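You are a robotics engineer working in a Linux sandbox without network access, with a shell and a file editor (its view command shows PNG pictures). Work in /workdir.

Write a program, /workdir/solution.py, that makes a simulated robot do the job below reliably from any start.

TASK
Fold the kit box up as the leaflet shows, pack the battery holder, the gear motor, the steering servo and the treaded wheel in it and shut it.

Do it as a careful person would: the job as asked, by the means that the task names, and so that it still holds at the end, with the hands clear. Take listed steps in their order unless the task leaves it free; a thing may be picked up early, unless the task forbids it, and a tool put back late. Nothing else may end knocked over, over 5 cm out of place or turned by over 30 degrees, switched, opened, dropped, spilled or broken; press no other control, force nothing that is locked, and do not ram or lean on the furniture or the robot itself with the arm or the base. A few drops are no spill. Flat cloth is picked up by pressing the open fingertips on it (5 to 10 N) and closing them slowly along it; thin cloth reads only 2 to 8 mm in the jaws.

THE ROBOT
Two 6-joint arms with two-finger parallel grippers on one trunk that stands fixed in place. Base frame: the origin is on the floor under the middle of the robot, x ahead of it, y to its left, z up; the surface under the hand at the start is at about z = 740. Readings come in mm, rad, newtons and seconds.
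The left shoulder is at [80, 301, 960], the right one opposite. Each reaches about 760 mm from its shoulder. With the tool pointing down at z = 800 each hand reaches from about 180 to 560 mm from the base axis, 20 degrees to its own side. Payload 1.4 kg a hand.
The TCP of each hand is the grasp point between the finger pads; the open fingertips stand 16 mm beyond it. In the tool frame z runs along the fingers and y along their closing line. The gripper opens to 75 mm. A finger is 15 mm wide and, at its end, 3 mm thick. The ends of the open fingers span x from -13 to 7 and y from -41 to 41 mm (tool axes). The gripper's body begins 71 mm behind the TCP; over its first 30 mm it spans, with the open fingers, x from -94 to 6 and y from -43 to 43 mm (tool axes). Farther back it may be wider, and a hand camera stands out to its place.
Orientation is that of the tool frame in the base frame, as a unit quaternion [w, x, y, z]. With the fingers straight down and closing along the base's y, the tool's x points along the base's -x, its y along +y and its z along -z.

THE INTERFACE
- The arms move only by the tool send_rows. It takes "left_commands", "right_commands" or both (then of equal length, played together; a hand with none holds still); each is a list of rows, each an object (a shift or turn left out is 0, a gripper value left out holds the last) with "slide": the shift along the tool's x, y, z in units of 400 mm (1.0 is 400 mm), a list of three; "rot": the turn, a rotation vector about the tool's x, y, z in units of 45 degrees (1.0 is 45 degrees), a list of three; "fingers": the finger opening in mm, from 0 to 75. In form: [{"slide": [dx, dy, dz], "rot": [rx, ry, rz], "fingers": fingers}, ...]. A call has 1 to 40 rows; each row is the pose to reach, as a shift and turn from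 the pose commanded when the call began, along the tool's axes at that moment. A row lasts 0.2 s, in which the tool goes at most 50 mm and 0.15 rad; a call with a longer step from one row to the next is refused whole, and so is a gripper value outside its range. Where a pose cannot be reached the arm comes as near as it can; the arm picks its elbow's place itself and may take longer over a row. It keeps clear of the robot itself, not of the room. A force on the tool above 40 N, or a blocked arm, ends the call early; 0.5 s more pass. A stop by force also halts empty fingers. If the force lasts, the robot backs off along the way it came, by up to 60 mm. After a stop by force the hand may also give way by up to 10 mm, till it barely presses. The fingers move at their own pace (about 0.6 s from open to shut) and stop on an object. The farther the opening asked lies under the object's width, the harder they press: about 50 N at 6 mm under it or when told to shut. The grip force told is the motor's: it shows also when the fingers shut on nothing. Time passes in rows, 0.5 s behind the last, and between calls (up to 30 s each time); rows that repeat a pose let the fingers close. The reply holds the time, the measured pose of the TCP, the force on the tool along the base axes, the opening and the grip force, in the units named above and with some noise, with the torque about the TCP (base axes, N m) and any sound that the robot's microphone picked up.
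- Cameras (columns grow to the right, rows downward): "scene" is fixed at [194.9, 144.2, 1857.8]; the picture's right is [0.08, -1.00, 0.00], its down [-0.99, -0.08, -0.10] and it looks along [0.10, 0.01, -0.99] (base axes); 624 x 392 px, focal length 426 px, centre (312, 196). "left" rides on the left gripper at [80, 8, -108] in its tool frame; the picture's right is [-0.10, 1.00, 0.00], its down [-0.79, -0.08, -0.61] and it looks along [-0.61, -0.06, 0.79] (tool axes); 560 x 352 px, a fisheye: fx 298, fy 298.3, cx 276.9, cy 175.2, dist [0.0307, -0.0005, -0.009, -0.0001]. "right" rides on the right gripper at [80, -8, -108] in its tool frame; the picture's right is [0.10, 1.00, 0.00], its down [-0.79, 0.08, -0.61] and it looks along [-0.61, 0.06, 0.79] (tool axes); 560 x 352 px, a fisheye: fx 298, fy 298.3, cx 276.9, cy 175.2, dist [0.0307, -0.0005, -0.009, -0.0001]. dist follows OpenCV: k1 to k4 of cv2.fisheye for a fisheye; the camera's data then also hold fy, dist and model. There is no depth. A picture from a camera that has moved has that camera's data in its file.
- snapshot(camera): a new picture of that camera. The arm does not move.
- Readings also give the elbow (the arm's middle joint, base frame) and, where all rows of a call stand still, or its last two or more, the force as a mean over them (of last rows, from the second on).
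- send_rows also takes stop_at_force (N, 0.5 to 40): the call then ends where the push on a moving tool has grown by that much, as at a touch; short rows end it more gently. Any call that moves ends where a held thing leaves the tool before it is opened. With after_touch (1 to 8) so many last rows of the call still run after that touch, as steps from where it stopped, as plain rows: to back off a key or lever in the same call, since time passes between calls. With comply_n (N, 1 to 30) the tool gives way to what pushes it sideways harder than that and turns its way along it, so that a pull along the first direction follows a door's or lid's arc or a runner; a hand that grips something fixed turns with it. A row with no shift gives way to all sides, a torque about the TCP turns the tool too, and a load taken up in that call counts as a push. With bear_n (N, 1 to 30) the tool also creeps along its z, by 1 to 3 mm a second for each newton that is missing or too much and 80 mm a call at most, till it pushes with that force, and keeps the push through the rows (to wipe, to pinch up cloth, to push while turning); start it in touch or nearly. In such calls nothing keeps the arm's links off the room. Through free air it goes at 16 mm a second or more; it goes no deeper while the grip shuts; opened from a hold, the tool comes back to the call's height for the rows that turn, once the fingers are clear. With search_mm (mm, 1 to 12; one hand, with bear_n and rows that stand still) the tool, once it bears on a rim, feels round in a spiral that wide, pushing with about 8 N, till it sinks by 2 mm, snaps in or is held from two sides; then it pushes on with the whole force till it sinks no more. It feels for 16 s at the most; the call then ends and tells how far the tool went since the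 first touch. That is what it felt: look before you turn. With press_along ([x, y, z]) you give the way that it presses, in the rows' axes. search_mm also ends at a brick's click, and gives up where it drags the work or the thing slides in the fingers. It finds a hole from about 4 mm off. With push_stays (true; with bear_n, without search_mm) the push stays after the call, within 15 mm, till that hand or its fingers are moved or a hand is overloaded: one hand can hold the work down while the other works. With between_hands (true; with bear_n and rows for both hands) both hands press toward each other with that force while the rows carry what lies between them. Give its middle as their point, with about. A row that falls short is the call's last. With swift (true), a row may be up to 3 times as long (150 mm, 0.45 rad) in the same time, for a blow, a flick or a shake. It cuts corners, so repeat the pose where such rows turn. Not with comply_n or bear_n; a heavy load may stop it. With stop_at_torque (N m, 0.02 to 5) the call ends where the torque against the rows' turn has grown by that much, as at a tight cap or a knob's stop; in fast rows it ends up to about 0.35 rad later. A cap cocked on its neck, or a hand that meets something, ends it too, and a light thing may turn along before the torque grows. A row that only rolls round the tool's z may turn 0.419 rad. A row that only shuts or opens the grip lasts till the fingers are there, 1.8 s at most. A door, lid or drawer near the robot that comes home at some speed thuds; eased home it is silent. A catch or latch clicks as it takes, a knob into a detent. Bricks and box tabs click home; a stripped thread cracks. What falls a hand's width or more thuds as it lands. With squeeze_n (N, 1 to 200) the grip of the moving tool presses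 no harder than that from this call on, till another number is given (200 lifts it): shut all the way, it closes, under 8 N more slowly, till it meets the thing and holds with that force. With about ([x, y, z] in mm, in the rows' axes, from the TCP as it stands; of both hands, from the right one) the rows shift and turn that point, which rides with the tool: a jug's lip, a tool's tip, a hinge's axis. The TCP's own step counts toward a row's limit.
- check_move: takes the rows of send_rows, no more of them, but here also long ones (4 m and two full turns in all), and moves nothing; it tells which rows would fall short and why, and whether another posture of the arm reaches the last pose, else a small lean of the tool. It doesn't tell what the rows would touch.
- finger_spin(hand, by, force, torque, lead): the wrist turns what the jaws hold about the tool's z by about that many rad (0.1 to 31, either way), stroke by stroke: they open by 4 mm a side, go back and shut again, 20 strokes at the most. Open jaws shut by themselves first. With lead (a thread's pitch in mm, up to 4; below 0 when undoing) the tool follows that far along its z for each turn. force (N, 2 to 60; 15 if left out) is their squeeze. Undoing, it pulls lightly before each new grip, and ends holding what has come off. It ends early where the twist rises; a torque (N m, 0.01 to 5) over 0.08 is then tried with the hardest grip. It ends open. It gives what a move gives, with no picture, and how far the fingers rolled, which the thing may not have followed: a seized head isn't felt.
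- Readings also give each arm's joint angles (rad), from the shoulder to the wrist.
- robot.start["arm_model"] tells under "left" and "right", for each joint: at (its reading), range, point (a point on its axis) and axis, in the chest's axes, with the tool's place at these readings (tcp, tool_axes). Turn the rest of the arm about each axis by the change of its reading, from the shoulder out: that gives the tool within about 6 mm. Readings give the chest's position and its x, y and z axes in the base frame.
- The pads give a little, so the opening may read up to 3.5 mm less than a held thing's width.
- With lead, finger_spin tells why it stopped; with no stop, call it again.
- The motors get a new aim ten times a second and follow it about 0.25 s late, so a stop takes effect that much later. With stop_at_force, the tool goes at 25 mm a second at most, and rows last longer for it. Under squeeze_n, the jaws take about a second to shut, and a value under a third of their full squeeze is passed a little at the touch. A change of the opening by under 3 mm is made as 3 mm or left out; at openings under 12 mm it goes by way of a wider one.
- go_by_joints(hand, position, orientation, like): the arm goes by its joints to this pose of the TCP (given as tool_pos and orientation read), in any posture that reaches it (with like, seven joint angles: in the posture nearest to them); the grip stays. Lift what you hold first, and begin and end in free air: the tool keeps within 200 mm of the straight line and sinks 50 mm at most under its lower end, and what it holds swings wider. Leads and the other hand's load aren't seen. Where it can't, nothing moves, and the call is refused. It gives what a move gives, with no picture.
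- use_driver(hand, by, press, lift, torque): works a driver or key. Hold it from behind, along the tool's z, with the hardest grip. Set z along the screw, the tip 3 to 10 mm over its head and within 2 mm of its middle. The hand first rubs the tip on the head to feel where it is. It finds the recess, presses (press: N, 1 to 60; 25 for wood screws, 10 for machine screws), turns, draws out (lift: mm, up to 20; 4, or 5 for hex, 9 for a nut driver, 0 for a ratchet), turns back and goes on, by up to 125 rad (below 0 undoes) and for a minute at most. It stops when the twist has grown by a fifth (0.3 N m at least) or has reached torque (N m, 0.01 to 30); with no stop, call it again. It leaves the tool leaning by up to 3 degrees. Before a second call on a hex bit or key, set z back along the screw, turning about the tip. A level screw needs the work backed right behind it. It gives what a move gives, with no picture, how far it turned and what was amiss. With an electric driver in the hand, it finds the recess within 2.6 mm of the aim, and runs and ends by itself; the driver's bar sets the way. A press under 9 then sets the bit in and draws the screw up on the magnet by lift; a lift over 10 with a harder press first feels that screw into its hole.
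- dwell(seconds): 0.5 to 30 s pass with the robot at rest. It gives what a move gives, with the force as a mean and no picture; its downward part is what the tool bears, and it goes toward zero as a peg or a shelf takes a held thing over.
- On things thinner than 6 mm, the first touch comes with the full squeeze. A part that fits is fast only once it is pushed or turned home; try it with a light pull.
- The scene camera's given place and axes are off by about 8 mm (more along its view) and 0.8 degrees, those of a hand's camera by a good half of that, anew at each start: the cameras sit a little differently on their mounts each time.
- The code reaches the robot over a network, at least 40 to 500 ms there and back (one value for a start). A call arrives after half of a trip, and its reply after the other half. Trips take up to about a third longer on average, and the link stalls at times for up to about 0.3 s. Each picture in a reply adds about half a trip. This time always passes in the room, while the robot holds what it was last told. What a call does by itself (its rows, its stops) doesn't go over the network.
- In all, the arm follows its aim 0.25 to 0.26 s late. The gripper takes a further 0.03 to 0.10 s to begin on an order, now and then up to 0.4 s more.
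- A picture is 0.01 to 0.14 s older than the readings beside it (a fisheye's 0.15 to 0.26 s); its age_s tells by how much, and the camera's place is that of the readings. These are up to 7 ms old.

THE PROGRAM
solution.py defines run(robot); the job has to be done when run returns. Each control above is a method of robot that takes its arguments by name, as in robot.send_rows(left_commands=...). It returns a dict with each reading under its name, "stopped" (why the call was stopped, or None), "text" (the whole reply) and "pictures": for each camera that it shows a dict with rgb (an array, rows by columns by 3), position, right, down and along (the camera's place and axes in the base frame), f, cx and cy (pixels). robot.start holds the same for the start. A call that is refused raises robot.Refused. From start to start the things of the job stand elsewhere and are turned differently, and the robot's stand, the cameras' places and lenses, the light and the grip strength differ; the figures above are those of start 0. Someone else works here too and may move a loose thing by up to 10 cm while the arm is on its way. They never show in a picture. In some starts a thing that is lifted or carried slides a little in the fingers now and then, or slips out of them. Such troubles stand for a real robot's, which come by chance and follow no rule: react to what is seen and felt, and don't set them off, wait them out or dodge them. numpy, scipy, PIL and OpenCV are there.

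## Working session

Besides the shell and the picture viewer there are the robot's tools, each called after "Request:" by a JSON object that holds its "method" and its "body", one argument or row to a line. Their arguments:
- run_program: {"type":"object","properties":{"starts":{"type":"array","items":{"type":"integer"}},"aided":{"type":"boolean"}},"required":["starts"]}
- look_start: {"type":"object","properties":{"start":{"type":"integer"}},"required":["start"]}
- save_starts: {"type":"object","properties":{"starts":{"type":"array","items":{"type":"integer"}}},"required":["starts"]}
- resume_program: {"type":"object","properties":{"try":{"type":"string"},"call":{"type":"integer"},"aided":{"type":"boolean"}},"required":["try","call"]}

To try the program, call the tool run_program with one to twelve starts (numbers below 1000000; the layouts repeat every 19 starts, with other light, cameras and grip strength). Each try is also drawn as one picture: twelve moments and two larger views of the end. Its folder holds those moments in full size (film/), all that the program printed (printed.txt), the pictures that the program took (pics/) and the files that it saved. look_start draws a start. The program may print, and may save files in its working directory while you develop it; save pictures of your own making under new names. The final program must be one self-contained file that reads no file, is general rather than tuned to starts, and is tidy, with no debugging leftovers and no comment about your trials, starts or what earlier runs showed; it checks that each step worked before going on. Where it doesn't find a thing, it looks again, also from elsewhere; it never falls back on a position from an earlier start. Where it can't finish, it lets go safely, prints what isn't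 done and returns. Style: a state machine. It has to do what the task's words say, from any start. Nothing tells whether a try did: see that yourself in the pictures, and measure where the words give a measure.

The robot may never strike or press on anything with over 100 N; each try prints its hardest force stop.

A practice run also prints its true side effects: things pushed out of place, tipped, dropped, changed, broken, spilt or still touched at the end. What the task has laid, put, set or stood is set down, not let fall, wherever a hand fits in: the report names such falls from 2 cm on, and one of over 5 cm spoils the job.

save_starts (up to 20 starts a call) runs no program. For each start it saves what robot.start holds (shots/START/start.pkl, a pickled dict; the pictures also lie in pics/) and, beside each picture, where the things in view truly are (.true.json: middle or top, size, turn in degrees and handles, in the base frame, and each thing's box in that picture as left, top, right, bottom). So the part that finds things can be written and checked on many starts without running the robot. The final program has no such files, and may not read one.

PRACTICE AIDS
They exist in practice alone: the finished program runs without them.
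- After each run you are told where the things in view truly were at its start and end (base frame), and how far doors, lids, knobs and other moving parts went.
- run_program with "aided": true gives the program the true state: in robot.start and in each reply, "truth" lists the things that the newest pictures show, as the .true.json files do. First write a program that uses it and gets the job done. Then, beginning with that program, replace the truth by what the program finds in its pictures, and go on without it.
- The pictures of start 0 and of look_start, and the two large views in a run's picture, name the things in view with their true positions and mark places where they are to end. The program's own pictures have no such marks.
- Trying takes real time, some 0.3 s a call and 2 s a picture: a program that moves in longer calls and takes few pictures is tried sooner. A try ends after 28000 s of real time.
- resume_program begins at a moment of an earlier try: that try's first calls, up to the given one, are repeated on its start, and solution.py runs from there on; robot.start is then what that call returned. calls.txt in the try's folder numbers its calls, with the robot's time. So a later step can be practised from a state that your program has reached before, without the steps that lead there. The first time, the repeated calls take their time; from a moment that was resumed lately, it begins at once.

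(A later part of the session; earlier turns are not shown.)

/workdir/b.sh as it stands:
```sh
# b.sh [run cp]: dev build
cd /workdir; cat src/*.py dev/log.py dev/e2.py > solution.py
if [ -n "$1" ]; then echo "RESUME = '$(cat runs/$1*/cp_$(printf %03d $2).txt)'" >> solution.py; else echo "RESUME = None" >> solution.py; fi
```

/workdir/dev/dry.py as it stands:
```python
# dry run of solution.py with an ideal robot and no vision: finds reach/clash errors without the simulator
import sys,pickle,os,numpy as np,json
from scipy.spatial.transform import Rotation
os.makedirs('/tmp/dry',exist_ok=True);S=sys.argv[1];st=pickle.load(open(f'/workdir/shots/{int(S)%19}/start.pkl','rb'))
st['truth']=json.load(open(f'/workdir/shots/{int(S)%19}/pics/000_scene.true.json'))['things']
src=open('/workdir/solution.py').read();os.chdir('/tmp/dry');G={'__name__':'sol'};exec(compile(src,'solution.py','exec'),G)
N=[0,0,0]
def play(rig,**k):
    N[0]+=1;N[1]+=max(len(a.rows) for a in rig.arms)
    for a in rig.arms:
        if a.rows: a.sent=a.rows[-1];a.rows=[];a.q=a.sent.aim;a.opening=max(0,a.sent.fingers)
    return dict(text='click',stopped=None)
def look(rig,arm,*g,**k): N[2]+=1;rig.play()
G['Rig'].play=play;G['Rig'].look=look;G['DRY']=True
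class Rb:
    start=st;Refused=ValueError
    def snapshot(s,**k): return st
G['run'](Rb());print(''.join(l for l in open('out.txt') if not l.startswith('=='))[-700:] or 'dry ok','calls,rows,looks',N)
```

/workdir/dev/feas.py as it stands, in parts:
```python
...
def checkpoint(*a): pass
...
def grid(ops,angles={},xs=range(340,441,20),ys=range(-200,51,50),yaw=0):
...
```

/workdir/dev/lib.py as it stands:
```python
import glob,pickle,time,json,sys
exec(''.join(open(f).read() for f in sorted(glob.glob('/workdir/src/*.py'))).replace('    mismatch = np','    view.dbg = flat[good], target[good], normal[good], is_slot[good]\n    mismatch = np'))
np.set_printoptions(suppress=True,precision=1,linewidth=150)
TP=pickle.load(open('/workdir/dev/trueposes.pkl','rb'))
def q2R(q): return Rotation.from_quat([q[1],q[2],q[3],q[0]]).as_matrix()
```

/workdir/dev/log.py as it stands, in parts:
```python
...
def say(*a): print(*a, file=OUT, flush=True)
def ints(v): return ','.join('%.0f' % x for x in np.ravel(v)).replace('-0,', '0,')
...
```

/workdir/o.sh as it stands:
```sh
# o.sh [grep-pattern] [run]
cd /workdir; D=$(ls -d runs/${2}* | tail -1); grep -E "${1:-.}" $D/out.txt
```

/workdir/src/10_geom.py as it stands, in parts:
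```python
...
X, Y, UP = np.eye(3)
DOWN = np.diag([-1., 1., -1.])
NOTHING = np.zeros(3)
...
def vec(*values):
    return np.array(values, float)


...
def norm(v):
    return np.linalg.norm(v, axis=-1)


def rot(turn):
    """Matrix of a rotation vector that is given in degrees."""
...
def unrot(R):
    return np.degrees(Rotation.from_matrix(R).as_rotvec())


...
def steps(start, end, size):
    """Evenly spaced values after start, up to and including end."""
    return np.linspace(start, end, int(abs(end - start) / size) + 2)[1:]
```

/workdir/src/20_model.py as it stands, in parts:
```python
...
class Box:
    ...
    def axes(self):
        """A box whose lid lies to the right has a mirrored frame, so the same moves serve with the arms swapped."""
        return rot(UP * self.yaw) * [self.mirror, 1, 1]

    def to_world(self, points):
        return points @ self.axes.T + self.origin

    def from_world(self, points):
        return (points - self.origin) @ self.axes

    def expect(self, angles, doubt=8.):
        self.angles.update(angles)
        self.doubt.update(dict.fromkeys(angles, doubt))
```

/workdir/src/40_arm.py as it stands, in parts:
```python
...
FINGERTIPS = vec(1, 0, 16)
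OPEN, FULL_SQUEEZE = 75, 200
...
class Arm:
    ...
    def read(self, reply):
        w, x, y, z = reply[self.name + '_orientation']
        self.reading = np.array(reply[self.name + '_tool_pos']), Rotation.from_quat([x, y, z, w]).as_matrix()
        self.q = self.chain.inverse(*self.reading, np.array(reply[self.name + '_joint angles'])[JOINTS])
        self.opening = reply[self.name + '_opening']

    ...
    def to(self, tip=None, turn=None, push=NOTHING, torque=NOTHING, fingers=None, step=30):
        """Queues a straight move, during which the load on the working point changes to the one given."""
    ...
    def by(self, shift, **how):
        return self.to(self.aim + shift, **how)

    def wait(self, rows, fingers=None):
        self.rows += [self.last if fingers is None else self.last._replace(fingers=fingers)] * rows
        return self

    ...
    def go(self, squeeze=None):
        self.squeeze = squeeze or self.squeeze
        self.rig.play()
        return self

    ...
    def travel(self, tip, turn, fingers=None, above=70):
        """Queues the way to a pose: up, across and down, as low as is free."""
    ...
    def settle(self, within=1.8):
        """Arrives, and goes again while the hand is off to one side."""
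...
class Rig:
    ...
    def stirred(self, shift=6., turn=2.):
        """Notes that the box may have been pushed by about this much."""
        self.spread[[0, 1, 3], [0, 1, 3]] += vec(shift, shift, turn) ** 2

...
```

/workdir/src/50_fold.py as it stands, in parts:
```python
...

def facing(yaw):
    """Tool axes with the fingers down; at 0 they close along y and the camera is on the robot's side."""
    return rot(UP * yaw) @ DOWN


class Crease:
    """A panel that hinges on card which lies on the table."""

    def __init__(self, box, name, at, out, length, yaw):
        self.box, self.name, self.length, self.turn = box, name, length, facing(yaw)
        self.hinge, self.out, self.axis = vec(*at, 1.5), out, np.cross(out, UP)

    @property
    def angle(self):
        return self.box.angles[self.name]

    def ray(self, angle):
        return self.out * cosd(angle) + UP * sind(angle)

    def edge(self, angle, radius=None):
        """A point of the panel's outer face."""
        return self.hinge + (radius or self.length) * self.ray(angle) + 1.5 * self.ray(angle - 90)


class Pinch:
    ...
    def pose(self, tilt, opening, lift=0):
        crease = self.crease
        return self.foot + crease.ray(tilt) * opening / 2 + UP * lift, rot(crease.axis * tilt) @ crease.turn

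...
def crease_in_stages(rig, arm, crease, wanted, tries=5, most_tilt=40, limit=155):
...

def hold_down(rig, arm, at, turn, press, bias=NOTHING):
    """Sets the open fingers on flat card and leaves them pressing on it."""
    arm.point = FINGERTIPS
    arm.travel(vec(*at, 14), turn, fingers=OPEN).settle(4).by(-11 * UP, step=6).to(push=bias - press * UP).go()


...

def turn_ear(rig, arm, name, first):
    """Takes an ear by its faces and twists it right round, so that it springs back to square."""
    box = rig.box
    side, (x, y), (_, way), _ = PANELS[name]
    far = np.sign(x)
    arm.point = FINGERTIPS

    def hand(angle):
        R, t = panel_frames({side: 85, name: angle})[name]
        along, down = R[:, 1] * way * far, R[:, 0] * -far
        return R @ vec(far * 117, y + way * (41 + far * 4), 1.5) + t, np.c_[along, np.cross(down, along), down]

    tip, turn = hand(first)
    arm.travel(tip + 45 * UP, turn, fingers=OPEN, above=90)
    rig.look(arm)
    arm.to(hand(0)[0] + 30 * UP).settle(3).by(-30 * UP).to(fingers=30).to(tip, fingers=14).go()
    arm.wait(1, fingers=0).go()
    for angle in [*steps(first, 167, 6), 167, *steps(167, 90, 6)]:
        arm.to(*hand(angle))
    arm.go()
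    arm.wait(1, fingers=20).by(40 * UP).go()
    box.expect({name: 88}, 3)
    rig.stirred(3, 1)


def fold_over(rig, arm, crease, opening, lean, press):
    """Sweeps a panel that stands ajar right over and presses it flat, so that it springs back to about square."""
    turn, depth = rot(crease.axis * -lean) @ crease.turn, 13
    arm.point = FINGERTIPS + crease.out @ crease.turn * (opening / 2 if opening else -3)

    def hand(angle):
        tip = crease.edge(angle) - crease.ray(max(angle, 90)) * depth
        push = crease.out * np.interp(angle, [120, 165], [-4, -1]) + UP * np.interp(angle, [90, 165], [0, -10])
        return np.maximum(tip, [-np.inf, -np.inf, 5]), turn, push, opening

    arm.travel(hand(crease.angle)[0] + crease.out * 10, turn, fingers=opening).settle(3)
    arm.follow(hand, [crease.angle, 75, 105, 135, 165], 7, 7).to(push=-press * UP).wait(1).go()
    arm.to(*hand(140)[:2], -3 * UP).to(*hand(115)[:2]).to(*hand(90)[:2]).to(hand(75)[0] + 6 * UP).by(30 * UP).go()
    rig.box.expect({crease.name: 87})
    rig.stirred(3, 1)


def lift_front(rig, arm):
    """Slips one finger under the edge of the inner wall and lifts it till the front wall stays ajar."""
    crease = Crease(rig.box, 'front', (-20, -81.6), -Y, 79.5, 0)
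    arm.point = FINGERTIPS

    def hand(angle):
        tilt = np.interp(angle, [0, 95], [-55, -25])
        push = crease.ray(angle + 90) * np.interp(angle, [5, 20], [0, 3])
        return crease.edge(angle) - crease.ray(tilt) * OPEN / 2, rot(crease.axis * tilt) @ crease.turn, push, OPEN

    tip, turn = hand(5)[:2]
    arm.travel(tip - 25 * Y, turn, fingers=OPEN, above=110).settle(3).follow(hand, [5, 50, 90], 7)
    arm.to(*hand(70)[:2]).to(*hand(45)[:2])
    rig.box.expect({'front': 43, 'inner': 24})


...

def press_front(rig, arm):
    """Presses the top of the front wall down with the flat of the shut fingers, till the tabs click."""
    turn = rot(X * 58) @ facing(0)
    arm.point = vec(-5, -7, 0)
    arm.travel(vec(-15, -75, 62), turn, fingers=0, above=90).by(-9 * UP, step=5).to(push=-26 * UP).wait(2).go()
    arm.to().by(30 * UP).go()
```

```bash
cd /workdir
sed -n 288,358p src/40_arm.py; sed -n 1,20p src/30_vision.py
cat > dev/e2.py <<'E'
LEANING = rot(X * -38) @ facing(-90)
def st(tag=''):
    if 'DRY' in globals(): return
    say('   ', tag, *[TRUE[n] for n in ('front', 'top', 'inner')], sum(TRUE[n] for n in ('front', 'top', 'inner')))
def main(robot, rig):
    L, R = rig.arms; box = rig.box
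    R.wait(2).go(13); st()
    for f in (10, 18, 24, 29):
        R.to(push=-f * UP).wait(3).go(); st(f)
    for i in range(3):
        R.by(-2 * UP).wait(3).go(); st(f)
E
sh b.sh 056 151; python3 dev/dry.py 3 | tail -3; grep -n "CP" runs/056*/out.txt; tail -22 runs/056*/out.txt
```

```text
                    arm.rows, arm.sent = [], Row(arm.q, np.zeros(6), arm.q, np.zeros(6), arm.sent.fingers)
                    fell_short = True
            if fell_short:
                raise Trouble('a move was cut short')

    def hand_view(self, arm):
        """A new picture from a hand, placed in the box frame, with both arms masked."""
        arm.arrive().assume(arm.errors)
        view = View(self.robot.snapshot(camera=arm.name)['pictures'][arm.name])
        view.p, view.R = arm.mount
        if arm.opening > OPEN - 2 and len(arm.mount_fits) < 9:
            fix = fit_mount(view, OPEN)
            arm.mount_fits += [] if fix is None else [fix]
        fix = np.median(arm.mount_fits or [np.zeros(6)], 0)
        view.p, view.R = view.mount = view.p + fix[:3], rot(fix[3:]) @ view.R
        for body in hand_bodies(arm.opening):
            view.hide(body)
        p, R = arm.world_pose(arm.q)
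        view.p, view.R = p + R @ view.p, R @ view.R
        p, R = arm.other.world_pose(arm.other.q)
        for body in hand_bodies(arm.other.opening):
            view.hide(p + body @ R.T, 8)
        for centre, radius in zip(arm.other.balls(arm.other.q)[8:], RADII[8:]):
            view.hide(centre + np.vstack([np.eye(3), -np.eye(3)]) * radius * 1.3, 8)
        view.p, view.R = self.box.from_world(view.p), self.box.axes.T @ view.R
        return view

    def stirred(self, shift=6., turn=2.):
        """Notes that the box may have been pushed by about this much."""
        self.spread[[0, 1, 3], [0, 1, 3]] += vec(shift, shift, turn) ** 2

    def sensitivity(self, arm):
        """How the tool's pose in the box frame depends on the filter's state."""
        box, J = self.box, arm.chain.jacobian(arm.q)
        H, first = np.zeros((6, 22)), 4 + 9 * self.arms.index(arm)
        H[:3, :3] = -np.eye(3)
        H[:, 3] = -np.r_[np.radians(np.cross(UP, arm.world_pose(arm.q)[0] - box.origin)), UP]
        H[:, first:first + 6] = np.vstack([np.radians(J - arm.chain.jacobian(USUAL_POSTURE))[:3], J[3:]])
        H[:3, first + 6:first + 9] = np.eye(3)
        return block_diag(box.axes, box.axes * box.mirror).T @ H

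    def look(self, arm, *guesses):
        """Measures the box from a hand. Guesses are other crease angles that it may have."""
        view = self.hand_view(arm)
        box, H, camera = self.box, self.sensitivity(arm), (view.p, view.R)
        pivot = box.from_world(arm.world_pose(arm.q)[0])
        wide = np.diag([25, 25, 0, 0, 0, 12])[[0, 1, 2, 5]]
        for reach, moves in ((24, np.zeros((1, 6))), (40, np.vstack([wide, -wide]))):
            prior = H @ self.spread @ H.T + np.diag(np.repeat([2., .6], 3) ** 2)
            fits = []
            for guess, move in product(({}, *guesses), moves):
                view.p, view.R = camera
                fits.append(fit_box(view, {**box.angles, **guess}, box.doubt, pivot, prior, reach, move))
            fit = min(fits, key=lambda f: f.mismatch)
            if fit.share > .7:
                break
            self.stirred(20, 8)
        self.seen = view, fit
        if fit.share < .5 or fit.agreeing < 25:
            raise Trouble('the box does not look as it should')
        view.p, view.R, box.angles, box.doubt = fit.p, fit.R, fit.angles, fit.doubt
        gain = self.spread @ H.T @ np.linalg.inv(prior)
        change, self.spread = gain @ fit.move, self.spread - gain @ (prior - fit.spread) @ gain.T
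        box.origin, box.yaw = box.origin + change[:3], box.yaw + change[3]
        for each, errors in zip(self.arms, change[4:].reshape(2, 9)):
            each.assume(each.errors + errors)
        (p, R), seen = arm.world_pose(arm.q), box.axes @ fit.R @ view.mount[1].T
        arm.shift, arm.twist = arm.shift + box.to_world(fit.p) - seen @ view.mount[0] - p, seen @ R.T
        return view


# ---------------------------------------------------------------- seeing

def sample(image, uv):
    uv = uv.astype('f4').reshape(len(uv), -1, 2)
    return cv2.remap(image, uv[..., 0], uv[..., 1], cv2.INTER_LINEAR, borderMode=cv2.BORDER_REPLICATE)


class View:
    """A picture with its camera; p and R place the camera in whatever frame the caller works in."""

    def __init__(self, pic):
        self.rgb = np.asarray(pic['rgb'])
        self.p = np.array(pic['position'], float)
        u, _, v = np.linalg.svd(np.array([pic['right'], pic['down'], pic['along']]).T)
        self.R = u @ v
        self.f = np.array([pic['f'], pic.get('fy', pic['f'])])
        self.c = np.array([pic['cx'], pic['cy']])
        self.k = pic.get('dist')
        self.hidden = np.ones(self.rgb.shape[:2], 'u1')
        self.hidden[3:-3, 3:-3] = 0
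dry ok calls,rows,looks [8, 34, 0]
9:== CP 151 pinched
17:== CP 158 open
#144 r roll_front -25,-92,50 e2,0,2 r0,0,-0 F0,0,-1 o75 
L145 r roll_front 201/0.94/2414 d-1,-5,0 r0,0,1 boxerr-2,-9,-0 fe- 88~3(83) inner 5~6(17) front 37~2(35) top 57~4(49)
*146 r follow -25,-59,61 e-1,4,3 r2,1,-0 F-1,5,-1 o75/1 fe+=90 fe-=90 front=87 s-=83
*147 r follow -25,-67,51 e-1,3,3 r1,0,0 F1,2,-2 o48 fe+=92 fe-=92 front=88 inner=21 top=47
*148 r follow -25,-66,42 e0,6,2 r2,0,-0 F1,2,-1 o41 fe+=97 fe-=97 front=91 inner=31 top=63
*149 r follow -25,-68,32 e1,4,1 r1,0,0 F1,2,-4 o33/3 fe+=92 fe-=92 front=89 inner=40 s+=89 s-=89 top=86
*150 r follow -25,-72,18 e2,3,4 r1,0,0 F2,2,-5 o27/2 inner=55 top=96
*151 r roll_front -25,-74,19 e3,-2,3 r0,0,0 F-4,-1,-2 o8/52 fe+=90 fe-=90 inner=114 top=65
== CP 151 pinched
*152 r main -25,-74,19 e3,-1,2 r0,-1,-0 F-2,0,-2 o12/6 inner=104 top=71
#153 r main -25,-74,13 e2,-1,7 r0,-1,0 F1,2,-12 o12/7 
*154 r main -25,-74,13 e2,-2,7 r0,0,0 F0,0,-11 o9/56 inner=108
#155 r main -25,-74,13 e2,-4,6 r0,-1,0 F2,0,-28 o9/55 
*156 r main -25,-74,13 e2,-2,7 r0,0,0 F2,1,-8 o9/55 top=72
*157 r main -25,-74,13 e2,0,4 r1,0,0 F1,1,-1 o29 top=70
#158 r main -25,-74,73 e5,1,2 r1,0,0 F0,0,0 o29 
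== CP 158 open
```

Request:
{"method": "resume_program", "body": {
  "try": "056_start3",
  "call": 151,
  "aided": true
}}

```text
start 3: the program ran to its end; ended at 358 s after 8 calls; force stops 0; side effects: kit box is still touched; kit box front is still touched; kit box inner is still touched; picture: runs/059_start3/film.png
truly, at the start (base frame, mm): kit box middle [357.0, -132.0, 741.0], turned -9.0 degrees; battery holder middle [438.0, -417.0, 749.0], turned 53.0 degrees; kit box inside top [357.0, -130.0, 743.0], turned -9.0 degrees; gear motor middle [441.0, 262.0, 749.0], turned -70.0 degrees; steering servo middle [284.0, 199.0, 749.0], turned -140.0 degrees; treaded wheel middle [612.0, -343.0, 749.0], turned 178.0 degrees; kit box left lid wing middle [291.0, 91.0, 741.0], turned to 0.0 degrees (shut 90.0, open 0.0); kit box left back ear middle [265.0, -11.0, 741.0], turned to 0.0 degrees (shut 90.0, open 0.0); kit box lid middle [390.0, 72.0, 741.0], turned to 0.0 degrees (shut 90.0, open 0.0); kit box back wall middle [374.0, -27.0, 741.0], turned to -0.0 degrees (shut 90.0, open 0.0); kit box lid flap middle [405.0, 167.0, 741.0], turned to 0.0 degrees (shut 90.0, open 0.0); kit box left side middle [248.0, -114.0, 741.0], turned to 0.0 degrees (shut 90.0, open 0.0); kit box right lid wing middle [489.0, 59.0, 741.0], turned to 0.0 degrees (shut 90.0, open 0.0); kit box right back ear middle [483.0, -45.0, 741.0], turned to 0.0 degrees (shut 90.0, open 0.0); kit box right side middle [466.0, -149.0, 741.0], turned to 0.0 degrees (shut 90.0, open 0.0); kit box left front ear middle [231.0, -220.0, 741.0], turned to -0.0 degrees (shut 90.0, open 0.0)
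truly, at the end (base frame, mm): kit box middle [381.0, -133.0, 741.0], turned -6.0 degrees; battery holder middle [438.0, -417.0, 749.0], turned 53.0 degrees; kit box inside top [381.0, -131.0, 743.0], turned -6.0 degrees; steering servo middle [284.0, 199.0, 749.0], turned -140.0 degrees; treaded wheel middle [612.0, -343.0, 749.0], turned 178.0 degrees; kit box front wall middle [372.0, -214.0, 766.0], turned to 89.6 degrees (shut 90.0, open 0.0); kit box inner wall middle [373.0, -208.0, 767.0], turned to 98.5 degrees (shut 90.0, open 0.0); kit box wall top middle [372.0, -211.0, 790.0], turned to 81.9 degrees (shut 90.0, open 0.0); kit box left front ear middle [315.0, -205.0, 766.0], turned to 89.6 degrees (shut 90.0, open 0.0); kit box back wall middle [392.0, -28.0, 741.0], turned to 0.0 degrees (shut 90.0, open 0.0); kit box right front ear middle [429.0, -217.0, 766.0], turned to 89.6 degrees (shut 90.0, open 0.0); kit box left side middle [295.0, -124.0, 766.0], turned to 89.9 degrees (shut 90.0, open 0.0); kit box right side middle [467.0, -142.0, 766.0], turned to 89.9 degrees (shut 90.0, open 0.0); kit box left back ear middle [301.0, -19.0, 765.0], turned to -11.2 degrees (shut 90.0, open 0.0); kit box right back ear middle [489.0, -41.0, 765.0], turned to -23.5 degrees (shut 90.0, open 0.0); kit box lid middle [403.0, 72.0, 742.0], turned to -0.0 degrees (shut 90.0, open 0.0)
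truly, parts that move: kit box left lid wing turns from 90 (shut) to 0 (open) degrees: 0 at the start, 0 to 0.1 on the way, 0.1 at the end; kit box left back ear turns from 90 (shut) to 0 (open) degrees: 0 at the start, -11.2 to 0 on the way, -11.2 at the end; kit box lid turns from 90 (shut) to 0 (open) degrees: 0 at the start, 0 to 0 on the way, -0 at the end; kit box back wall turns from 90 (shut) to 0 (open) degrees: -0 at the start, -0 to -0 on the way, 0 at the end; kit box lid flap turns from 90 (shut) to 0 (open) degrees: 0 at the start, 0 to 0.1 on the way, 0.1 at the end; kit box left side turns from 90 (shut) to 0 (open) degrees: 0 at the start, 0 to 90.1 on the way, 89.9 at the end; kit box right lid wing turns from 90 (shut) to 0 (open) degrees: 0 at the start, 0 to 0.1 on the way, 0.1 at the end; kit box right back ear turns from 90 (shut) to 0 (open) degrees: 0 at the start, -23.5 to 0 on the way, -23.5 at the end
```

```bash
cd /workdir; sh o.sh
```

```text
#152 r main -25,-74,19 e3,-2,3 r0,0,0 F-4,-1,-1 o9/14 
     [90.2] [65.4] [114.4] [270.]
*153 r main -25,-74,19 e3,-2,2 r-1,-1,0 F-1,0,-11 o9/15 inner=110 top=70
    10 [90.] [69.5] [110.5] [270.]
*154 r main -25,-74,19 e3,-4,1 r-1,-1,0 F0,0,-17 o9/16 inner=102 top=79
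    18 [89.7] [78.8] [101.6] [270.1]
   ! send_rows ['heard: click, click']
*155 r main -25,-74,19 e3,-4,-2 r-1,-1,0 F2,1,-22 o9/17 inner=100 top=80
    24 [89.6] [80.5] [99.9] [270.]
#156 r main -25,-74,19 e4,-4,-17 r-1,-1,0 F-2,0,-16 o9/10 
    29 [89.6] [81.9] [98.5] [270.]
#157 r main -25,-74,17 e3,-3,-14 r-1,-1,0 F0,0,7 o9/9 
    29 [89.6] [81.9] [98.5] [270.]
#158 r main -25,-74,15 e3,-3,-12 r-1,-1,0 F0,1,6 o9/9 
    29 [89.6] [81.9] [98.5] [270.]
#159 r main -25,-74,13 e3,-3,-10 r-1,-1,-0 F0,0,4 o9/9 
    29 [89.6] [81.9] [98.5] [270.]
```

```bash
cd /workdir
cat dev/e_front.py dev/dry.py dev/feas.py; python3 - <<'E'
import json,glob
f=sorted(glob.glob('shots/3/pics/*scene.true.json'))[0]
d=json.load(open(f))
for t in (d if isinstance(d,list) else d['things']):
    print(t['name'], t.get('handles'), end=' | ')
E
```

```text
def park(arm):
    s = 1 if arm.name == 'left' else -1
    arm.travel(arm.box.from_world(vec(280, 400 * s, 900)), facing(0)).go()
LEANING = rot(X * -38) @ facing(-90)
def main(robot, rig):
    L, R = rig.arms; box = rig.box
    L.travel(vec(0, 190, 100), facing(-90), OPEN); rig.look(L)
    hold_down(rig, L, (0, 150), LEANING, 25)
    for n in '-+': turn_ear(rig, R, 'front ear' + n, 12)
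    lift_off(L)
    R.point = FINGERTIPS; R.travel(vec(-25, -150, 80), facing(0), OPEN); rig.look(R)
    hold_down(rig, L, (0, 25), LEANING, 25, -4 * Y)
    checkpoint(rig, 'ears')
    if 'DRY' not in globals() and TRUE['front ear+'][0] + TRUE['front ear-'][0] < 150: return
    fold_over(rig, R, Crease(box, 'inner', (0, -136.6), -Y, 44, 0), 0, 20, 20)
    checkpoint(rig, 'inner')
    if 'DRY' not in globals() and TRUE['inner'][0] < 65: return
    lift_front(rig, R)
    checkpoint(rig, 'front')
# dry run of solution.py with an ideal robot and no vision: finds reach/clash errors without the simulator
import sys,pickle,os,numpy as np,json
from scipy.spatial.transform import Rotation
os.makedirs('/tmp/dry',exist_ok=True);S=sys.argv[1];st=pickle.load(open(f'/workdir/shots/{int(S)%19}/start.pkl','rb'))
st['truth']=json.load(open(f'/workdir/shots/{int(S)%19}/pics/000_scene.true.json'))['things']
src=open('/workdir/solution.py').read();os.chdir('/tmp/dry');G={'__name__':'sol'};exec(compile(src,'solution.py','exec'),G)
N=[0,0,0]
def play(rig,**k):
    N[0]+=1;N[1]+=max(len(a.rows) for a in rig.arms)
    for a in rig.arms:
        if a.rows: a.sent=a.rows[-1];a.rows=[];a.q=a.sent.aim;a.opening=max(0,a.sent.fingers)
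    return dict(text='click',stopped=None)
def look(rig,arm,*g,**k): N[2]+=1;rig.play()
G['Rig'].play=play;G['Rig'].look=look;G['DRY']=True
class Rb:
    start=st;Refused=ValueError
    def snapshot(s,**k): return st
G['run'](Rb());print(''.join(l for l in open('out.txt') if not l.startswith('=='))[-700:] or 'dry ok','calls,rows,looks',N)
exec(open('/workdir/dev/lib.py').read());DEV={}
def checkpoint(*a): pass
def play(rig,**k):
    for a in rig.arms:
        if a.rows: a.sent=a.rows[-1];a.rows=[];a.q=a.sent.aim;a.opening=max(0,a.sent.fingers)
    return dict(text='click',stopped=None)
Rig.play=play;Rig.look=lambda rig,*a,**k:rig.play()
class Rb: start=pickle.load(open('/workdir/shots/4/start.pkl','rb'))
def fresh(x,y,yaw=0,angles={}):
    rig=Rig(Rb);rig.box.origin[:2]=x,y;rig.box.yaw=yaw;rig.box.angles.update(angles)
    for a,s in zip(rig.arms,(1,-1)): a.q=a.solve(rig.box.from_world(vec(270,400*s,900)),facing(-yaw));a.sent=Row(a.q,np.zeros(6),a.q,np.zeros(6),75)
    return rig
def grid(ops,angles={},xs=range(340,441,20),ys=range(-200,51,50),yaw=0):
    print('    ',*[n.ljust(len(ys))[:len(ys)] for n in ops],' y',*ys)
    for x in xs:
        o=[]
        for op in ops.values():
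            t=''
            for y in ys:
                try: op(fresh(x,y,yaw,angles));t+='#'
                except NoWay as e: t+='c' if 'meet' in str(e) else 'b' if 'brush' in str(e) else '.'
            o.append(t)
        print(x,'',*o)
kit box None | battery holder None | kit box inside None | gear motor None | steering servo None | treaded wheel None | kit box left lid wing [[279.0, 104.0, 741.0]] | kit box left back ear [[277.0, 8.0, 741.0]] | kit box lid None | kit box back wall None | kit box lid flap [[407.0, 179.0, 741.0]] | kit box left side None | kit box right lid wing [[505.0, 68.0, 741.0]] | kit box right back ear [[482.0, -25.0, 741.0]] | kit box right side None | kit box left front ear [[237.0, -245.0, 741.0]] | 
```

```bash
cd /workdir; python3 - <<'E'
import re
s=open('src/50_fold.py').read()
a=s.index('def fold_over'); b=s.index('def lift_front'); s=s[:a]+s[b:]
a=s.index('def press_front'); s=s[:a]+'''def seat_tabs(rig, arm):
    """Lets the lightly pinching fingers slip down the front wall; they drag the inner wall's tabs into their slots."""
    arm.wait(2).go(13)
    for press in 12, 18, 22, 26:
        if rig.heard.count('click') < 2:
            arm.to(push=-press * UP).wait(3).go()
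    arm.to().wait(1, fingers=30).by(60 * UP).go(FULL_SQUEEZE)
    rig.box.expect(dict.fromkeys(('side-', 'side+', 'front ear-', 'front ear+', 'front', 'top', 'inner'), 90.), .1)

'''
s=s.replace('''class Crease:''','''LEANING = rot(X * -38) @ facing(-90)


class Crease:''',1)
open('src/50_fold.py','w').write(s)
E
cat dev/lib.py; cat > dev/t16.py <<'E'
exec(open('/workdir/dev/feas.py').read())
A=dict.fromkeys(('side-', 'side+', 'front ear-', 'front ear+', 'front', 'top', 'inner'), 90.)
def ear(n,w,first):
    def f(rig):
        L,R=rig.arms
        if w=='R': hold_down(rig,L,(0,270),LEANING,20); turn_ear(rig,R,'back ear'+n,first)
        else: hold_down(rig,R,(0,-20),rot(X*30)@facing(90),20); turn_ear(rig,L,'back ear'+n,first)
    return f
def pinch(name,at,out,yaw,w):
    def f(rig):
        rig.box.angles.update({'back ear-':88,'back ear+':88})
        crease_in_stages(rig,rig.arms[w],Crease(rig.box,name,at,out,38.7,yaw),95,2,40,178)
    return f
ops={'R-':ear('-','R',12),'R+':ear('+','R',25),'L-':ear('-','L',25),'L+':ear('+','L',12),
 'w+':pinch('wing+',(82.5,220),X,-90,0),'w-':pinch('wing-',(-82.5,220),-X,-90,0),'flap':pinch('flap',(0,282.5),Y,0,0)}
for yaw in (-10,10): grid(ops,A,range(320,441,30),range(-260,61,40),yaw)
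E
time python3 dev/t16.py
```

```text
import glob,pickle,time,json,sys
exec(''.join(open(f).read() for f in sorted(glob.glob('/workdir/src/*.py'))).replace('    mismatch = np','    view.dbg = flat[good], target[good], normal[good], is_slot[good]\n    mismatch = np'))
np.set_printoptions(suppress=True,precision=1,linewidth=150)
TP=pickle.load(open('/workdir/dev/trueposes.pkl','rb'))
def q2R(q): return Rotation.from_quat([q[1],q[2],q[3],q[0]]).as_matrix()
     R-        R+        L-        L+        w+        w-        flap       y -260 -220 -180 -140 -100 -60 -20 20 60
320  ##....... #######.. .cccccccc ....ccccc .#######. ...###ccc ..#######
350  ##....... ######... .cccccccc .....cccc ..######. ....##### ...######
380  ###...... ####..... ..ccccccc ......ccc ...#####. ......### ...######
410  ###...... ###...... ...cccccc ........c .....###. ........# ....#####
440  ###...... ......... ...cccccc ......... .......#. ......... .....####
     R-        R+        L-        L+        w+        w-        flap       y -260 -220 -180 -140 -100 -60 -20 20 60
320  ccccccccc #cccc#... ........c ...cccccc #####cccc .cccccccc ccccccccc
350  ######... #####.... .......cc ...cccccc #######cc ..ccccccc ccc######
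380  #######.. ####..... ......ccc ....ccccc .######## .#####ccc ...######
410  ########. ###...... ......ccc ......ccc .######## ..####### ...######
440  #######.. #........ .....cccc .......cc ..####### ....##### ....#####
real	1m41.671s
user	1m39.750s
sys	0m2.004s
```

```bash
cd /workdir; cat > src/45_place.py <<'E'
# ---------------------------------------------------------------- placing the box

def facing(yaw):
    """Tool axes with the fingers down; at 0 they close along y and the camera is on the robot's side."""
    return rot(UP * yaw) @ DOWN


def hold_down(arm, at, turn, press, bias=NOTHING):
    """Sets the open fingers on flat card and leaves them pressing on it."""
    arm.point = FINGERTIPS
    arm.travel(vec(*at, 14), turn, fingers=OPEN).settle(4).by(-11 * UP, step=6).to(push=bias - press * UP).go()


def lift_off(arm):
    arm.to().by(70 * UP).go()


def park(arm):
    """Takes an arm out to its own side, where it hides little from the scene camera."""
    box, side = arm.box, np.sign(arm.chain.points[0, 1])
    arm.point = FINGERTIPS
    arm.travel(box.from_world(vec(250, 400 * side, 920)), box.axes.T @ facing(20 * side) * [1, box.mirror, 1]).go()


def drag(rig, arm, at, yaw, goal):
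    """Presses the open fingers on flat card and slides the box to a place (x, y, yaw) on the table."""
    box, start = rig.box, vec(*at, 3)
    swing, origin = (goal[2] - box.yaw) * box.mirror, box.from_world(vec(*goal[:2], box.origin[2]))
    shift = origin + rot(UP * swing) @ start - start
    length = np.hypot(norm(shift), swing * 2)
    arm.point = FINGERTIPS
    arm.travel(start + 70 * UP, facing(yaw), fingers=OPEN)
    rig.look(arm)
    hold_down(arm, at, facing(yaw), 10)
    tip, turn = arm.pose()
    for share in steps(0, 1, 12 / length):
        arm.to(start + shift * share, facing(yaw + swing * share), shift * 4.5 / length - 10 * UP, UP * swing * 350 / length)
    arm.wait(2).to(push=-8 * UP).go()
    swing = unrot(arm.pose()[1] @ turn.T)[2]
    origin = (arm.tip - rot(UP * swing) @ tip) * [1, 1, 0]
    box.origin, box.yaw = box.to_world(origin), box.yaw + swing * box.mirror
    arm.sent = arm.sent._replace(aim=arm.q)
    lift_off(arm)
    rig.stirred(4 + length / 15, 3)
    rig.look(arm)


E
python3 - <<'E'
s=open('/workdir/src/50_fold.py').read()
a=s.index('def facing'); b=s.index('LEANING ='); s=s[:a]+s[b:]
a=s.index('def hold_down'); b=s.index('def turn_ear'); s=s[:a]+s[b:]
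s=s.replace('hold_down(rig, ','hold_down(')
open('/workdir/src/50_fold.py','w').write(s)
E
cat > dev/e2.py <<'E'
def main(robot, rig):
    L, R = rig.arms; box = rig.box
    rig.heard = ''
    seat_tabs(rig, R)
    lift_off(L); park(L)
    checkpoint(rig, 'latched')
    drag(rig, R, (0, 30), 45, (380, -155, 8))
    checkpoint(rig, 'dragged')
    park(R)
    L.travel(vec(0, 230, 100), facing(-90), OPEN); rig.look(L)
    hold_down(L, (0, 265), LEANING, 22)
    for n in '-+': turn_ear(rig, R, 'back ear' + n, 20)
    park(R); lift_off(L)
    checkpoint(rig, 'ears')
E
sh b.sh 056 151; python3 dev/dry.py 3 | tail -3
```

```text
dry ok calls,rows,looks [32, 354, 5]
```

Request:
{"method": "resume_program", "body": {
  "try": "056_start3",
  "call": 151,
  "aided": true
}}

```text
start 3: the program ran to its end; ended at 390 s after 24 calls; force stops 0; side effects: kit box lid is still touched; kit box left back ear is still touched; picture: runs/060_start3/film.png
truly, at the start (base frame, mm): kit box middle [357.0, -132.0, 741.0], turned -9.0 degrees; battery holder middle [438.0, -417.0, 749.0], turned 53.0 degrees; kit box inside top [357.0, -130.0, 743.0], turned -9.0 degrees; gear motor middle [441.0, 262.0, 749.0], turned -70.0 degrees; steering servo middle [284.0, 199.0, 749.0], turned -140.0 degrees; treaded wheel middle [612.0, -343.0, 749.0], turned 178.0 degrees; kit box left lid wing middle [291.0, 91.0, 741.0], turned to 0.0 degrees (shut 90.0, open 0.0); kit box left back ear middle [265.0, -11.0, 741.0], turned to 0.0 degrees (shut 90.0, open 0.0); kit box lid middle [390.0, 72.0, 741.0], turned to 0.0 degrees (shut 90.0, open 0.0); kit box back wall middle [374.0, -27.0, 741.0], turned to -0.0 degrees (shut 90.0, open 0.0); kit box lid flap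 middle [405.0, 167.0, 741.0], turned to 0.0 degrees (shut 90.0, open 0.0); kit box left side middle [248.0, -114.0, 741.0], turned to 0.0 degrees (shut 90.0, open 0.0); kit box right lid wing middle [489.0, 59.0, 741.0], turned to 0.0 degrees (shut 90.0, open 0.0); kit box right back ear middle [483.0, -45.0, 741.0], turned to 0.0 degrees (shut 90.0, open 0.0); kit box right side middle [466.0, -149.0, 741.0], turned to 0.0 degrees (shut 90.0, open 0.0); kit box left front ear middle [231.0, -220.0, 741.0], turned to -0.0 degrees (shut 90.0, open 0.0)
truly, at the end (base frame, mm): kit box middle [378.0, -134.0, 743.0], turned -6.0 degrees; battery holder middle [438.0, -417.0, 749.0], turned 53.0 degrees; kit box inside top [379.0, -133.0, 744.0], turned -6.0 degrees; gear motor middle [441.0, 262.0, 749.0], turned -70.0 degrees; steering servo middle [284.0, 199.0, 749.0], turned -140.0 degrees; treaded wheel middle [612.0, -343.0, 749.0], turned 178.0 degrees; kit box left back ear middle [312.0, -23.0, 765.0], turned to 19.1 degrees (shut 90.0, open 0.0); kit box lid flap middle [411.0, 166.0, 741.0], turned to 0.1 degrees (shut 90.0, open 0.0); kit box lid middle [400.0, 71.0, 741.0], turned to -0.0 degrees (shut 90.0, open 0.0); kit box back wall middle [390.0, -29.0, 741.0], turned to 1.0 degrees (shut 90.0, open 0.0); kit box left lid wing middle [301.0, 84.0, 742.0], turned to 0.1 degrees (shut 90.0, open 0.0); kit box left side middle [292.0, -125.0, 767.0], turned to 88.3 degrees (shut 90.0, open 0.0); kit box right lid wing middle [501.0, 63.0, 742.0], turned to 0.1 degrees (shut 90.0, open 0.0); kit box right back ear middle [486.0, -42.0, 765.0], turned to -23.5 degrees (shut 90.0, open 0.0); kit box right side middle [464.0, -143.0, 767.0], turned to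 89.9 degrees (shut 90.0, open 0.0); kit box inner wall middle [370.0, -208.0, 770.0], turned to 99.1 degrees (shut 90.0, open 0.0)
truly, parts that move: kit box left lid wing turns from 90 (shut) to 0 (open) degrees: 0 at the start, 0 to 0.1 on the way, 0.1 at the end; kit box left back ear turns from 90 (shut) to 0 (open) degrees: 0 at the start, -11.2 to 19.1 on the way, 19.1 at the end; kit box lid turns from 90 (shut) to 0 (open) degrees: 0 at the start, 0 to 0 on the way, -0 at the end; kit box back wall turns from 90 (shut) to 0 (open) degrees: -0 at the start, -0 to 1 on the way, 1 at the end; kit box lid flap turns from 90 (shut) to 0 (open) degrees: 0 at the start, 0 to 0.1 on the way, 0.1 at the end; kit box left side turns from 90 (shut) to 0 (open) degrees: 0 at the start, 0 to 89.9 on the way, 88.3 at the end; kit box right lid wing turns from 90 (shut) to 0 (open) degrees: 0 at the start, 0 to 0.1 on the way, 0.1 at the end; kit box right back ear turns from 90 (shut) to 0 (open) degrees: 0 at the start, -23.5 to 0 on the way, -23.5 at the end
```

```bash
cd /workdir; sh o.sh
```

```text
#152 r seat_tabs -25,-74,19 e3,-2,3 r0,0,0 F-4,-1,-1 o9/14 
*153 r seat_tabs -25,-74,19 e3,-2,2 r-1,-1,0 F-1,1,-12 o9/15 inner=110 top=70
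*154 r seat_tabs -25,-74,19 e3,-4,1 r-1,-1,0 F0,-1,-17 o9/16 inner=102 top=78
   ! send_rows ['heard: click, click']
*155 r seat_tabs -25,-74,19 e3,-4,0 r-1,-1,0 F1,1,-21 o9/16 inner=100 top=80
#156 r seat_tabs -25,-74,79 e4,1,2 r0,0,0 F1,1,2 o30 
#157 l lift_off 0,26,73 e2,-1,2 r0,0,0 F0,-1,1 o75 
#158 l park -189,524,180 e-1,1,0 r0,0,-0 F-2,0,0 o75 
== CP 158 latched
#159 r drag 0,30,73 e0,4,2 r1,0,0 F3,2,-0 o75 
L160 r drag 207/0.90/6141 d1,-2,1 r0,0,-0 boxerr-2,-7,-0 inner 90~2(99) top 90~2(80)
#161 r hold_down 0,30,14 e-1,2,-1 r1,0,0 F0,1,-0 o75 
#162 r hold_down 0,30,3 e-1,1,-1 r0,0,0 F1,0,-12 o75 
*163 r drag -5,16,3 e-1,6,-0 r1,0,1 F0,-3,-7 o74 box=381,-135,741,-6,0
#164 r lift_off -1,31,73 e0,1,-0 r0,0,0 F1,0,1 o75 
L165 r drag 154/0.82/8723 d-5,-9,-1 r0,0,14 boxerr-5,-4,1 inner 90~2(99) top 90~2(80)
== CP 165 dragged
#166 r park -101,-272,180 e2,0,1 r0,0,-0 F-2,0,0 o75 
#167 l main 0,230,100 e2,0,-1 r0,0,-0 F2,-2,-0 o75 
L168 l main 80/1.00/15651 d-7,3,-1 r0,-1,1 boxerr-3,-6,0 inner 90~2(99) top 90~2(80)
#169 l hold_down 0,265,14 e-2,2,-1 r0,0,-0 F2,0,-1 o75 
#170 l hold_down 0,265,3 e-7,4,-3 r1,1,0 F2,0,-23 o75 
#171 r turn_ear -77,113,78 e-1,-2,1 r0,0,0 F1,0,-1 o75 
L172 r turn_ear 128/1.00/12097 d-2,0,0 r-1,0,-0 boxerr-2,-6,0 inner 90~2(99) top 90~2(80)
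#173 r turn_ear -89,115,62 e-1,-3,-0 r0,0,-0 F1,0,-0 o75 
*174 r turn_ear -77,113,33 e-2,-1,-2 r0,1,-0 F1,-1,0 o15 be-=7
*175 r turn_ear -77,113,33 e-1,-1,-2 r0,1,0 F0,1,-1 o3/55 be-=19 box=378,-134,743,-6,1
Traceback (most recent call last):
<run_path>.NoWay: a pose is beyond the joints of the right arm
```

```bash
cd /workdir; cat > dev/e2.py <<'E'
def trial(rig, arm, at, yaw, fingers, shift, swing, press):
    box = rig.box; start = vec(*at, 3); shift = vec(*shift, 0); length = norm(shift)
    arm.travel(start + 12 * UP, facing(yaw), fingers=fingers).by(-12 * UP, step=6).to(push=-press * UP).go()
    b0 = TRUE['box'].copy(); tip, turn = arm.pose()
    for share in steps(0, 1, 8 / length):
        arm.to(start + shift * share, facing(yaw + swing * share), shift * .45 * press / length - press * UP)
    arm.wait(2).go()
    b1 = TRUE['box'].copy(); sw = b1[3] - b0[3]
    say('  >>', fingers, press, 'hand', ints(arm.tip - tip), ints(unrot(arm.pose()[1] @ turn.T)), 'box', ints((b1 - b0)[:3] @ box.axes + rot(UP * sw) @ start - start), sw)
    arm.to(push=-press * UP).go()
    box.origin[:2] += (TRUE['box'] - b0)[:2]; box.yaw += (TRUE['box'] - b0)[3]
    arm.sent = arm.sent._replace(aim=arm.q); lift_off(arm)
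def main(robot, rig):
    L, R = rig.arms; box = rig.box
    trial(rig, R, (0, 20), 45, 75, (0, -60), 0, 10)
    trial(rig, R, (0, 20), 45, 0, (0, 60), 0, 10)
    trial(rig, R, (0, 20), 45, 0, (-50, 0), 0, 10)
    trial(rig, R, (0, 20), 45, 0, (50, 0), 0, 6)
    trial(rig, R, (0, 20), 0, 75, (0, -60), 15, 10)
    trial(rig, R, (0, 20), 0, 75, (0, 40), 4, 10)
    checkpoint(rig, 'x')
E
sh b.sh 060 158; python3 dev/dry.py 3 | tail -3
```

```text
  >> 75 10 hand 0,-60,0 0,0,15 box 0,0,0 0.0
  >> 75 10 hand 0,40,0 0,0,4 box 0,0,0 0.0
 calls,rows,looks [24, 165, 0]
```

Request:
{"method": "resume_program", "body": {
  "try": "060_start3",
  "call": 158,
  "aided": true
}}

```text
start 3: the program ran to its end; ended at 387 s after 13 calls; force stops 1, the hardest at 40 N; side effects: none; picture: runs/061_start3/film.png
truly, at the start (base frame, mm): kit box middle [357.0, -132.0, 741.0], turned -9.0 degrees; battery holder middle [438.0, -417.0, 749.0], turned 53.0 degrees; kit box inside top [357.0, -130.0, 743.0], turned -9.0 degrees; gear motor middle [441.0, 262.0, 749.0], turned -70.0 degrees; steering servo middle [284.0, 199.0, 749.0], turned -140.0 degrees; treaded wheel middle [612.0, -343.0, 749.0], turned 178.0 degrees; kit box left lid wing middle [291.0, 91.0, 741.0], turned to 0.0 degrees (shut 90.0, open 0.0); kit box left back ear middle [265.0, -11.0, 741.0], turned to 0.0 degrees (shut 90.0, open 0.0); kit box lid middle [390.0, 72.0, 741.0], turned to 0.0 degrees (shut 90.0, open 0.0); kit box back wall middle [374.0, -27.0, 741.0], turned to -0.0 degrees (shut 90.0, open 0.0); kit box lid flap middle [405.0, 167.0, 741.0], turned to 0.0 degrees (shut 90.0, open 0.0); kit box left side middle [248.0, -114.0, 741.0], turned to 0.0 degrees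 (shut 90.0, open 0.0); kit box right lid wing middle [489.0, 59.0, 741.0], turned to 0.0 degrees (shut 90.0, open 0.0); kit box right back ear middle [483.0, -45.0, 741.0], turned to 0.0 degrees (shut 90.0, open 0.0); kit box right side middle [466.0, -149.0, 741.0], turned to 0.0 degrees (shut 90.0, open 0.0); kit box left front ear middle [231.0, -220.0, 741.0], turned to -0.0 degrees (shut 90.0, open 0.0)
truly, at the end (base frame, mm): kit box middle [347.0, -128.0, 742.0], turned -7.0 degrees; battery holder middle [438.0, -417.0, 749.0], turned 53.0 degrees; kit box inside top [347.0, -126.0, 743.0], turned -7.0 degrees; gear motor middle [441.0, 262.0, 749.0], turned -70.0 degrees; steering servo middle [284.0, 199.0, 749.0], turned -140.0 degrees; treaded wheel middle [612.0, -343.0, 749.0], turned 178.0 degrees; kit box right side middle [433.0, -139.0, 766.0], turned to 89.9 degrees (shut 90.0, open 0.0); kit box back wall middle [360.0, -23.0, 742.0], turned to 0.0 degrees (shut 90.0, open 0.0); kit box left side middle [261.0, -117.0, 766.0], turned to 89.9 degrees (shut 90.0, open 0.0); kit box inner wall middle [338.0, -202.0, 767.0], turned to 99.1 degrees (shut 90.0, open 0.0); kit box front wall middle [337.0, -209.0, 766.0], turned to 89.5 degrees (shut 90.0, open 0.0); kit box wall top middle [337.0, -206.0, 790.0], turned to 79.9 degrees (shut 90.0, open 0.0); kit box right back ear middle [456.0, -38.0, 765.0], turned to -23.5 degrees (shut 90.0, open 0.0); kit box left back ear middle [269.0, -13.0, 765.0], turned to -11.2 degrees (shut 90.0, open 0.0); kit box lid middle [372.0, 77.0, 742.0], turned to -0.0 degrees (shut 90.0, open 0.0); kit box right lid wing middle [472.0, 67.0, 742.0], turned to 0.1 degrees (shut 90.0, open 0.0)
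truly, parts that move: kit box left lid wing turns from 90 (shut) to 0 (open) degrees: 0 at the start, 0 to 0.1 on the way, 0.1 at the end; kit box left back ear turns from 90 (shut) to 0 (open) degrees: 0 at the start, -11.2 to 0 on the way, -11.2 at the end; kit box lid turns from 90 (shut) to 0 (open) degrees: 0 at the start, 0 to 0 on the way, -0 at the end; kit box back wall turns from 90 (shut) to 0 (open) degrees: -0 at the start, -0 to -0 on the way, 0 at the end; kit box lid flap turns from 90 (shut) to 0 (open) degrees: 0 at the start, 0 to 0 on the way, 0 at the end; kit box left side turns from 90 (shut) to 0 (open) degrees: 0 at the start, 0 to 89.9 on the way, 89.9 at the end; kit box right lid wing turns from 90 (shut) to 0 (open) degrees: 0 at the start, 0 to 0.1 on the way, 0.1 at the end; kit box right back ear turns from 90 (shut) to 0 (open) degrees: 0 at the start, -23.5 to 0 on the way, -23.5 at the end
```

```bash
cd /workdir; sh o.sh '>>|CP|!|Err'; sh o.sh box= | tail -1
```

```text
  >> 75 10 hand 3,-62,0 0,0,-0 box 2,-53,0 0.0
  >> 0 10 hand 5,65,0 1,-1,0 box 4,54,0 2.0
  >> 0 10 hand -49,3,1 1,0,-0 box -39,2,0 -3.0
   ! send_rows ['stops so far: 1, the hardest at 40 N', 'stopped in row 7 (right hand): the force on the tool passed its limit at 40 N (the readings are from after the stop); the commanded pose is now the measured o
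*168 r trial -50,20,3 e1,4,-0 r1,0,-0 F-5,0,-11 o0/42 box=347,-128,741,-7,0
```

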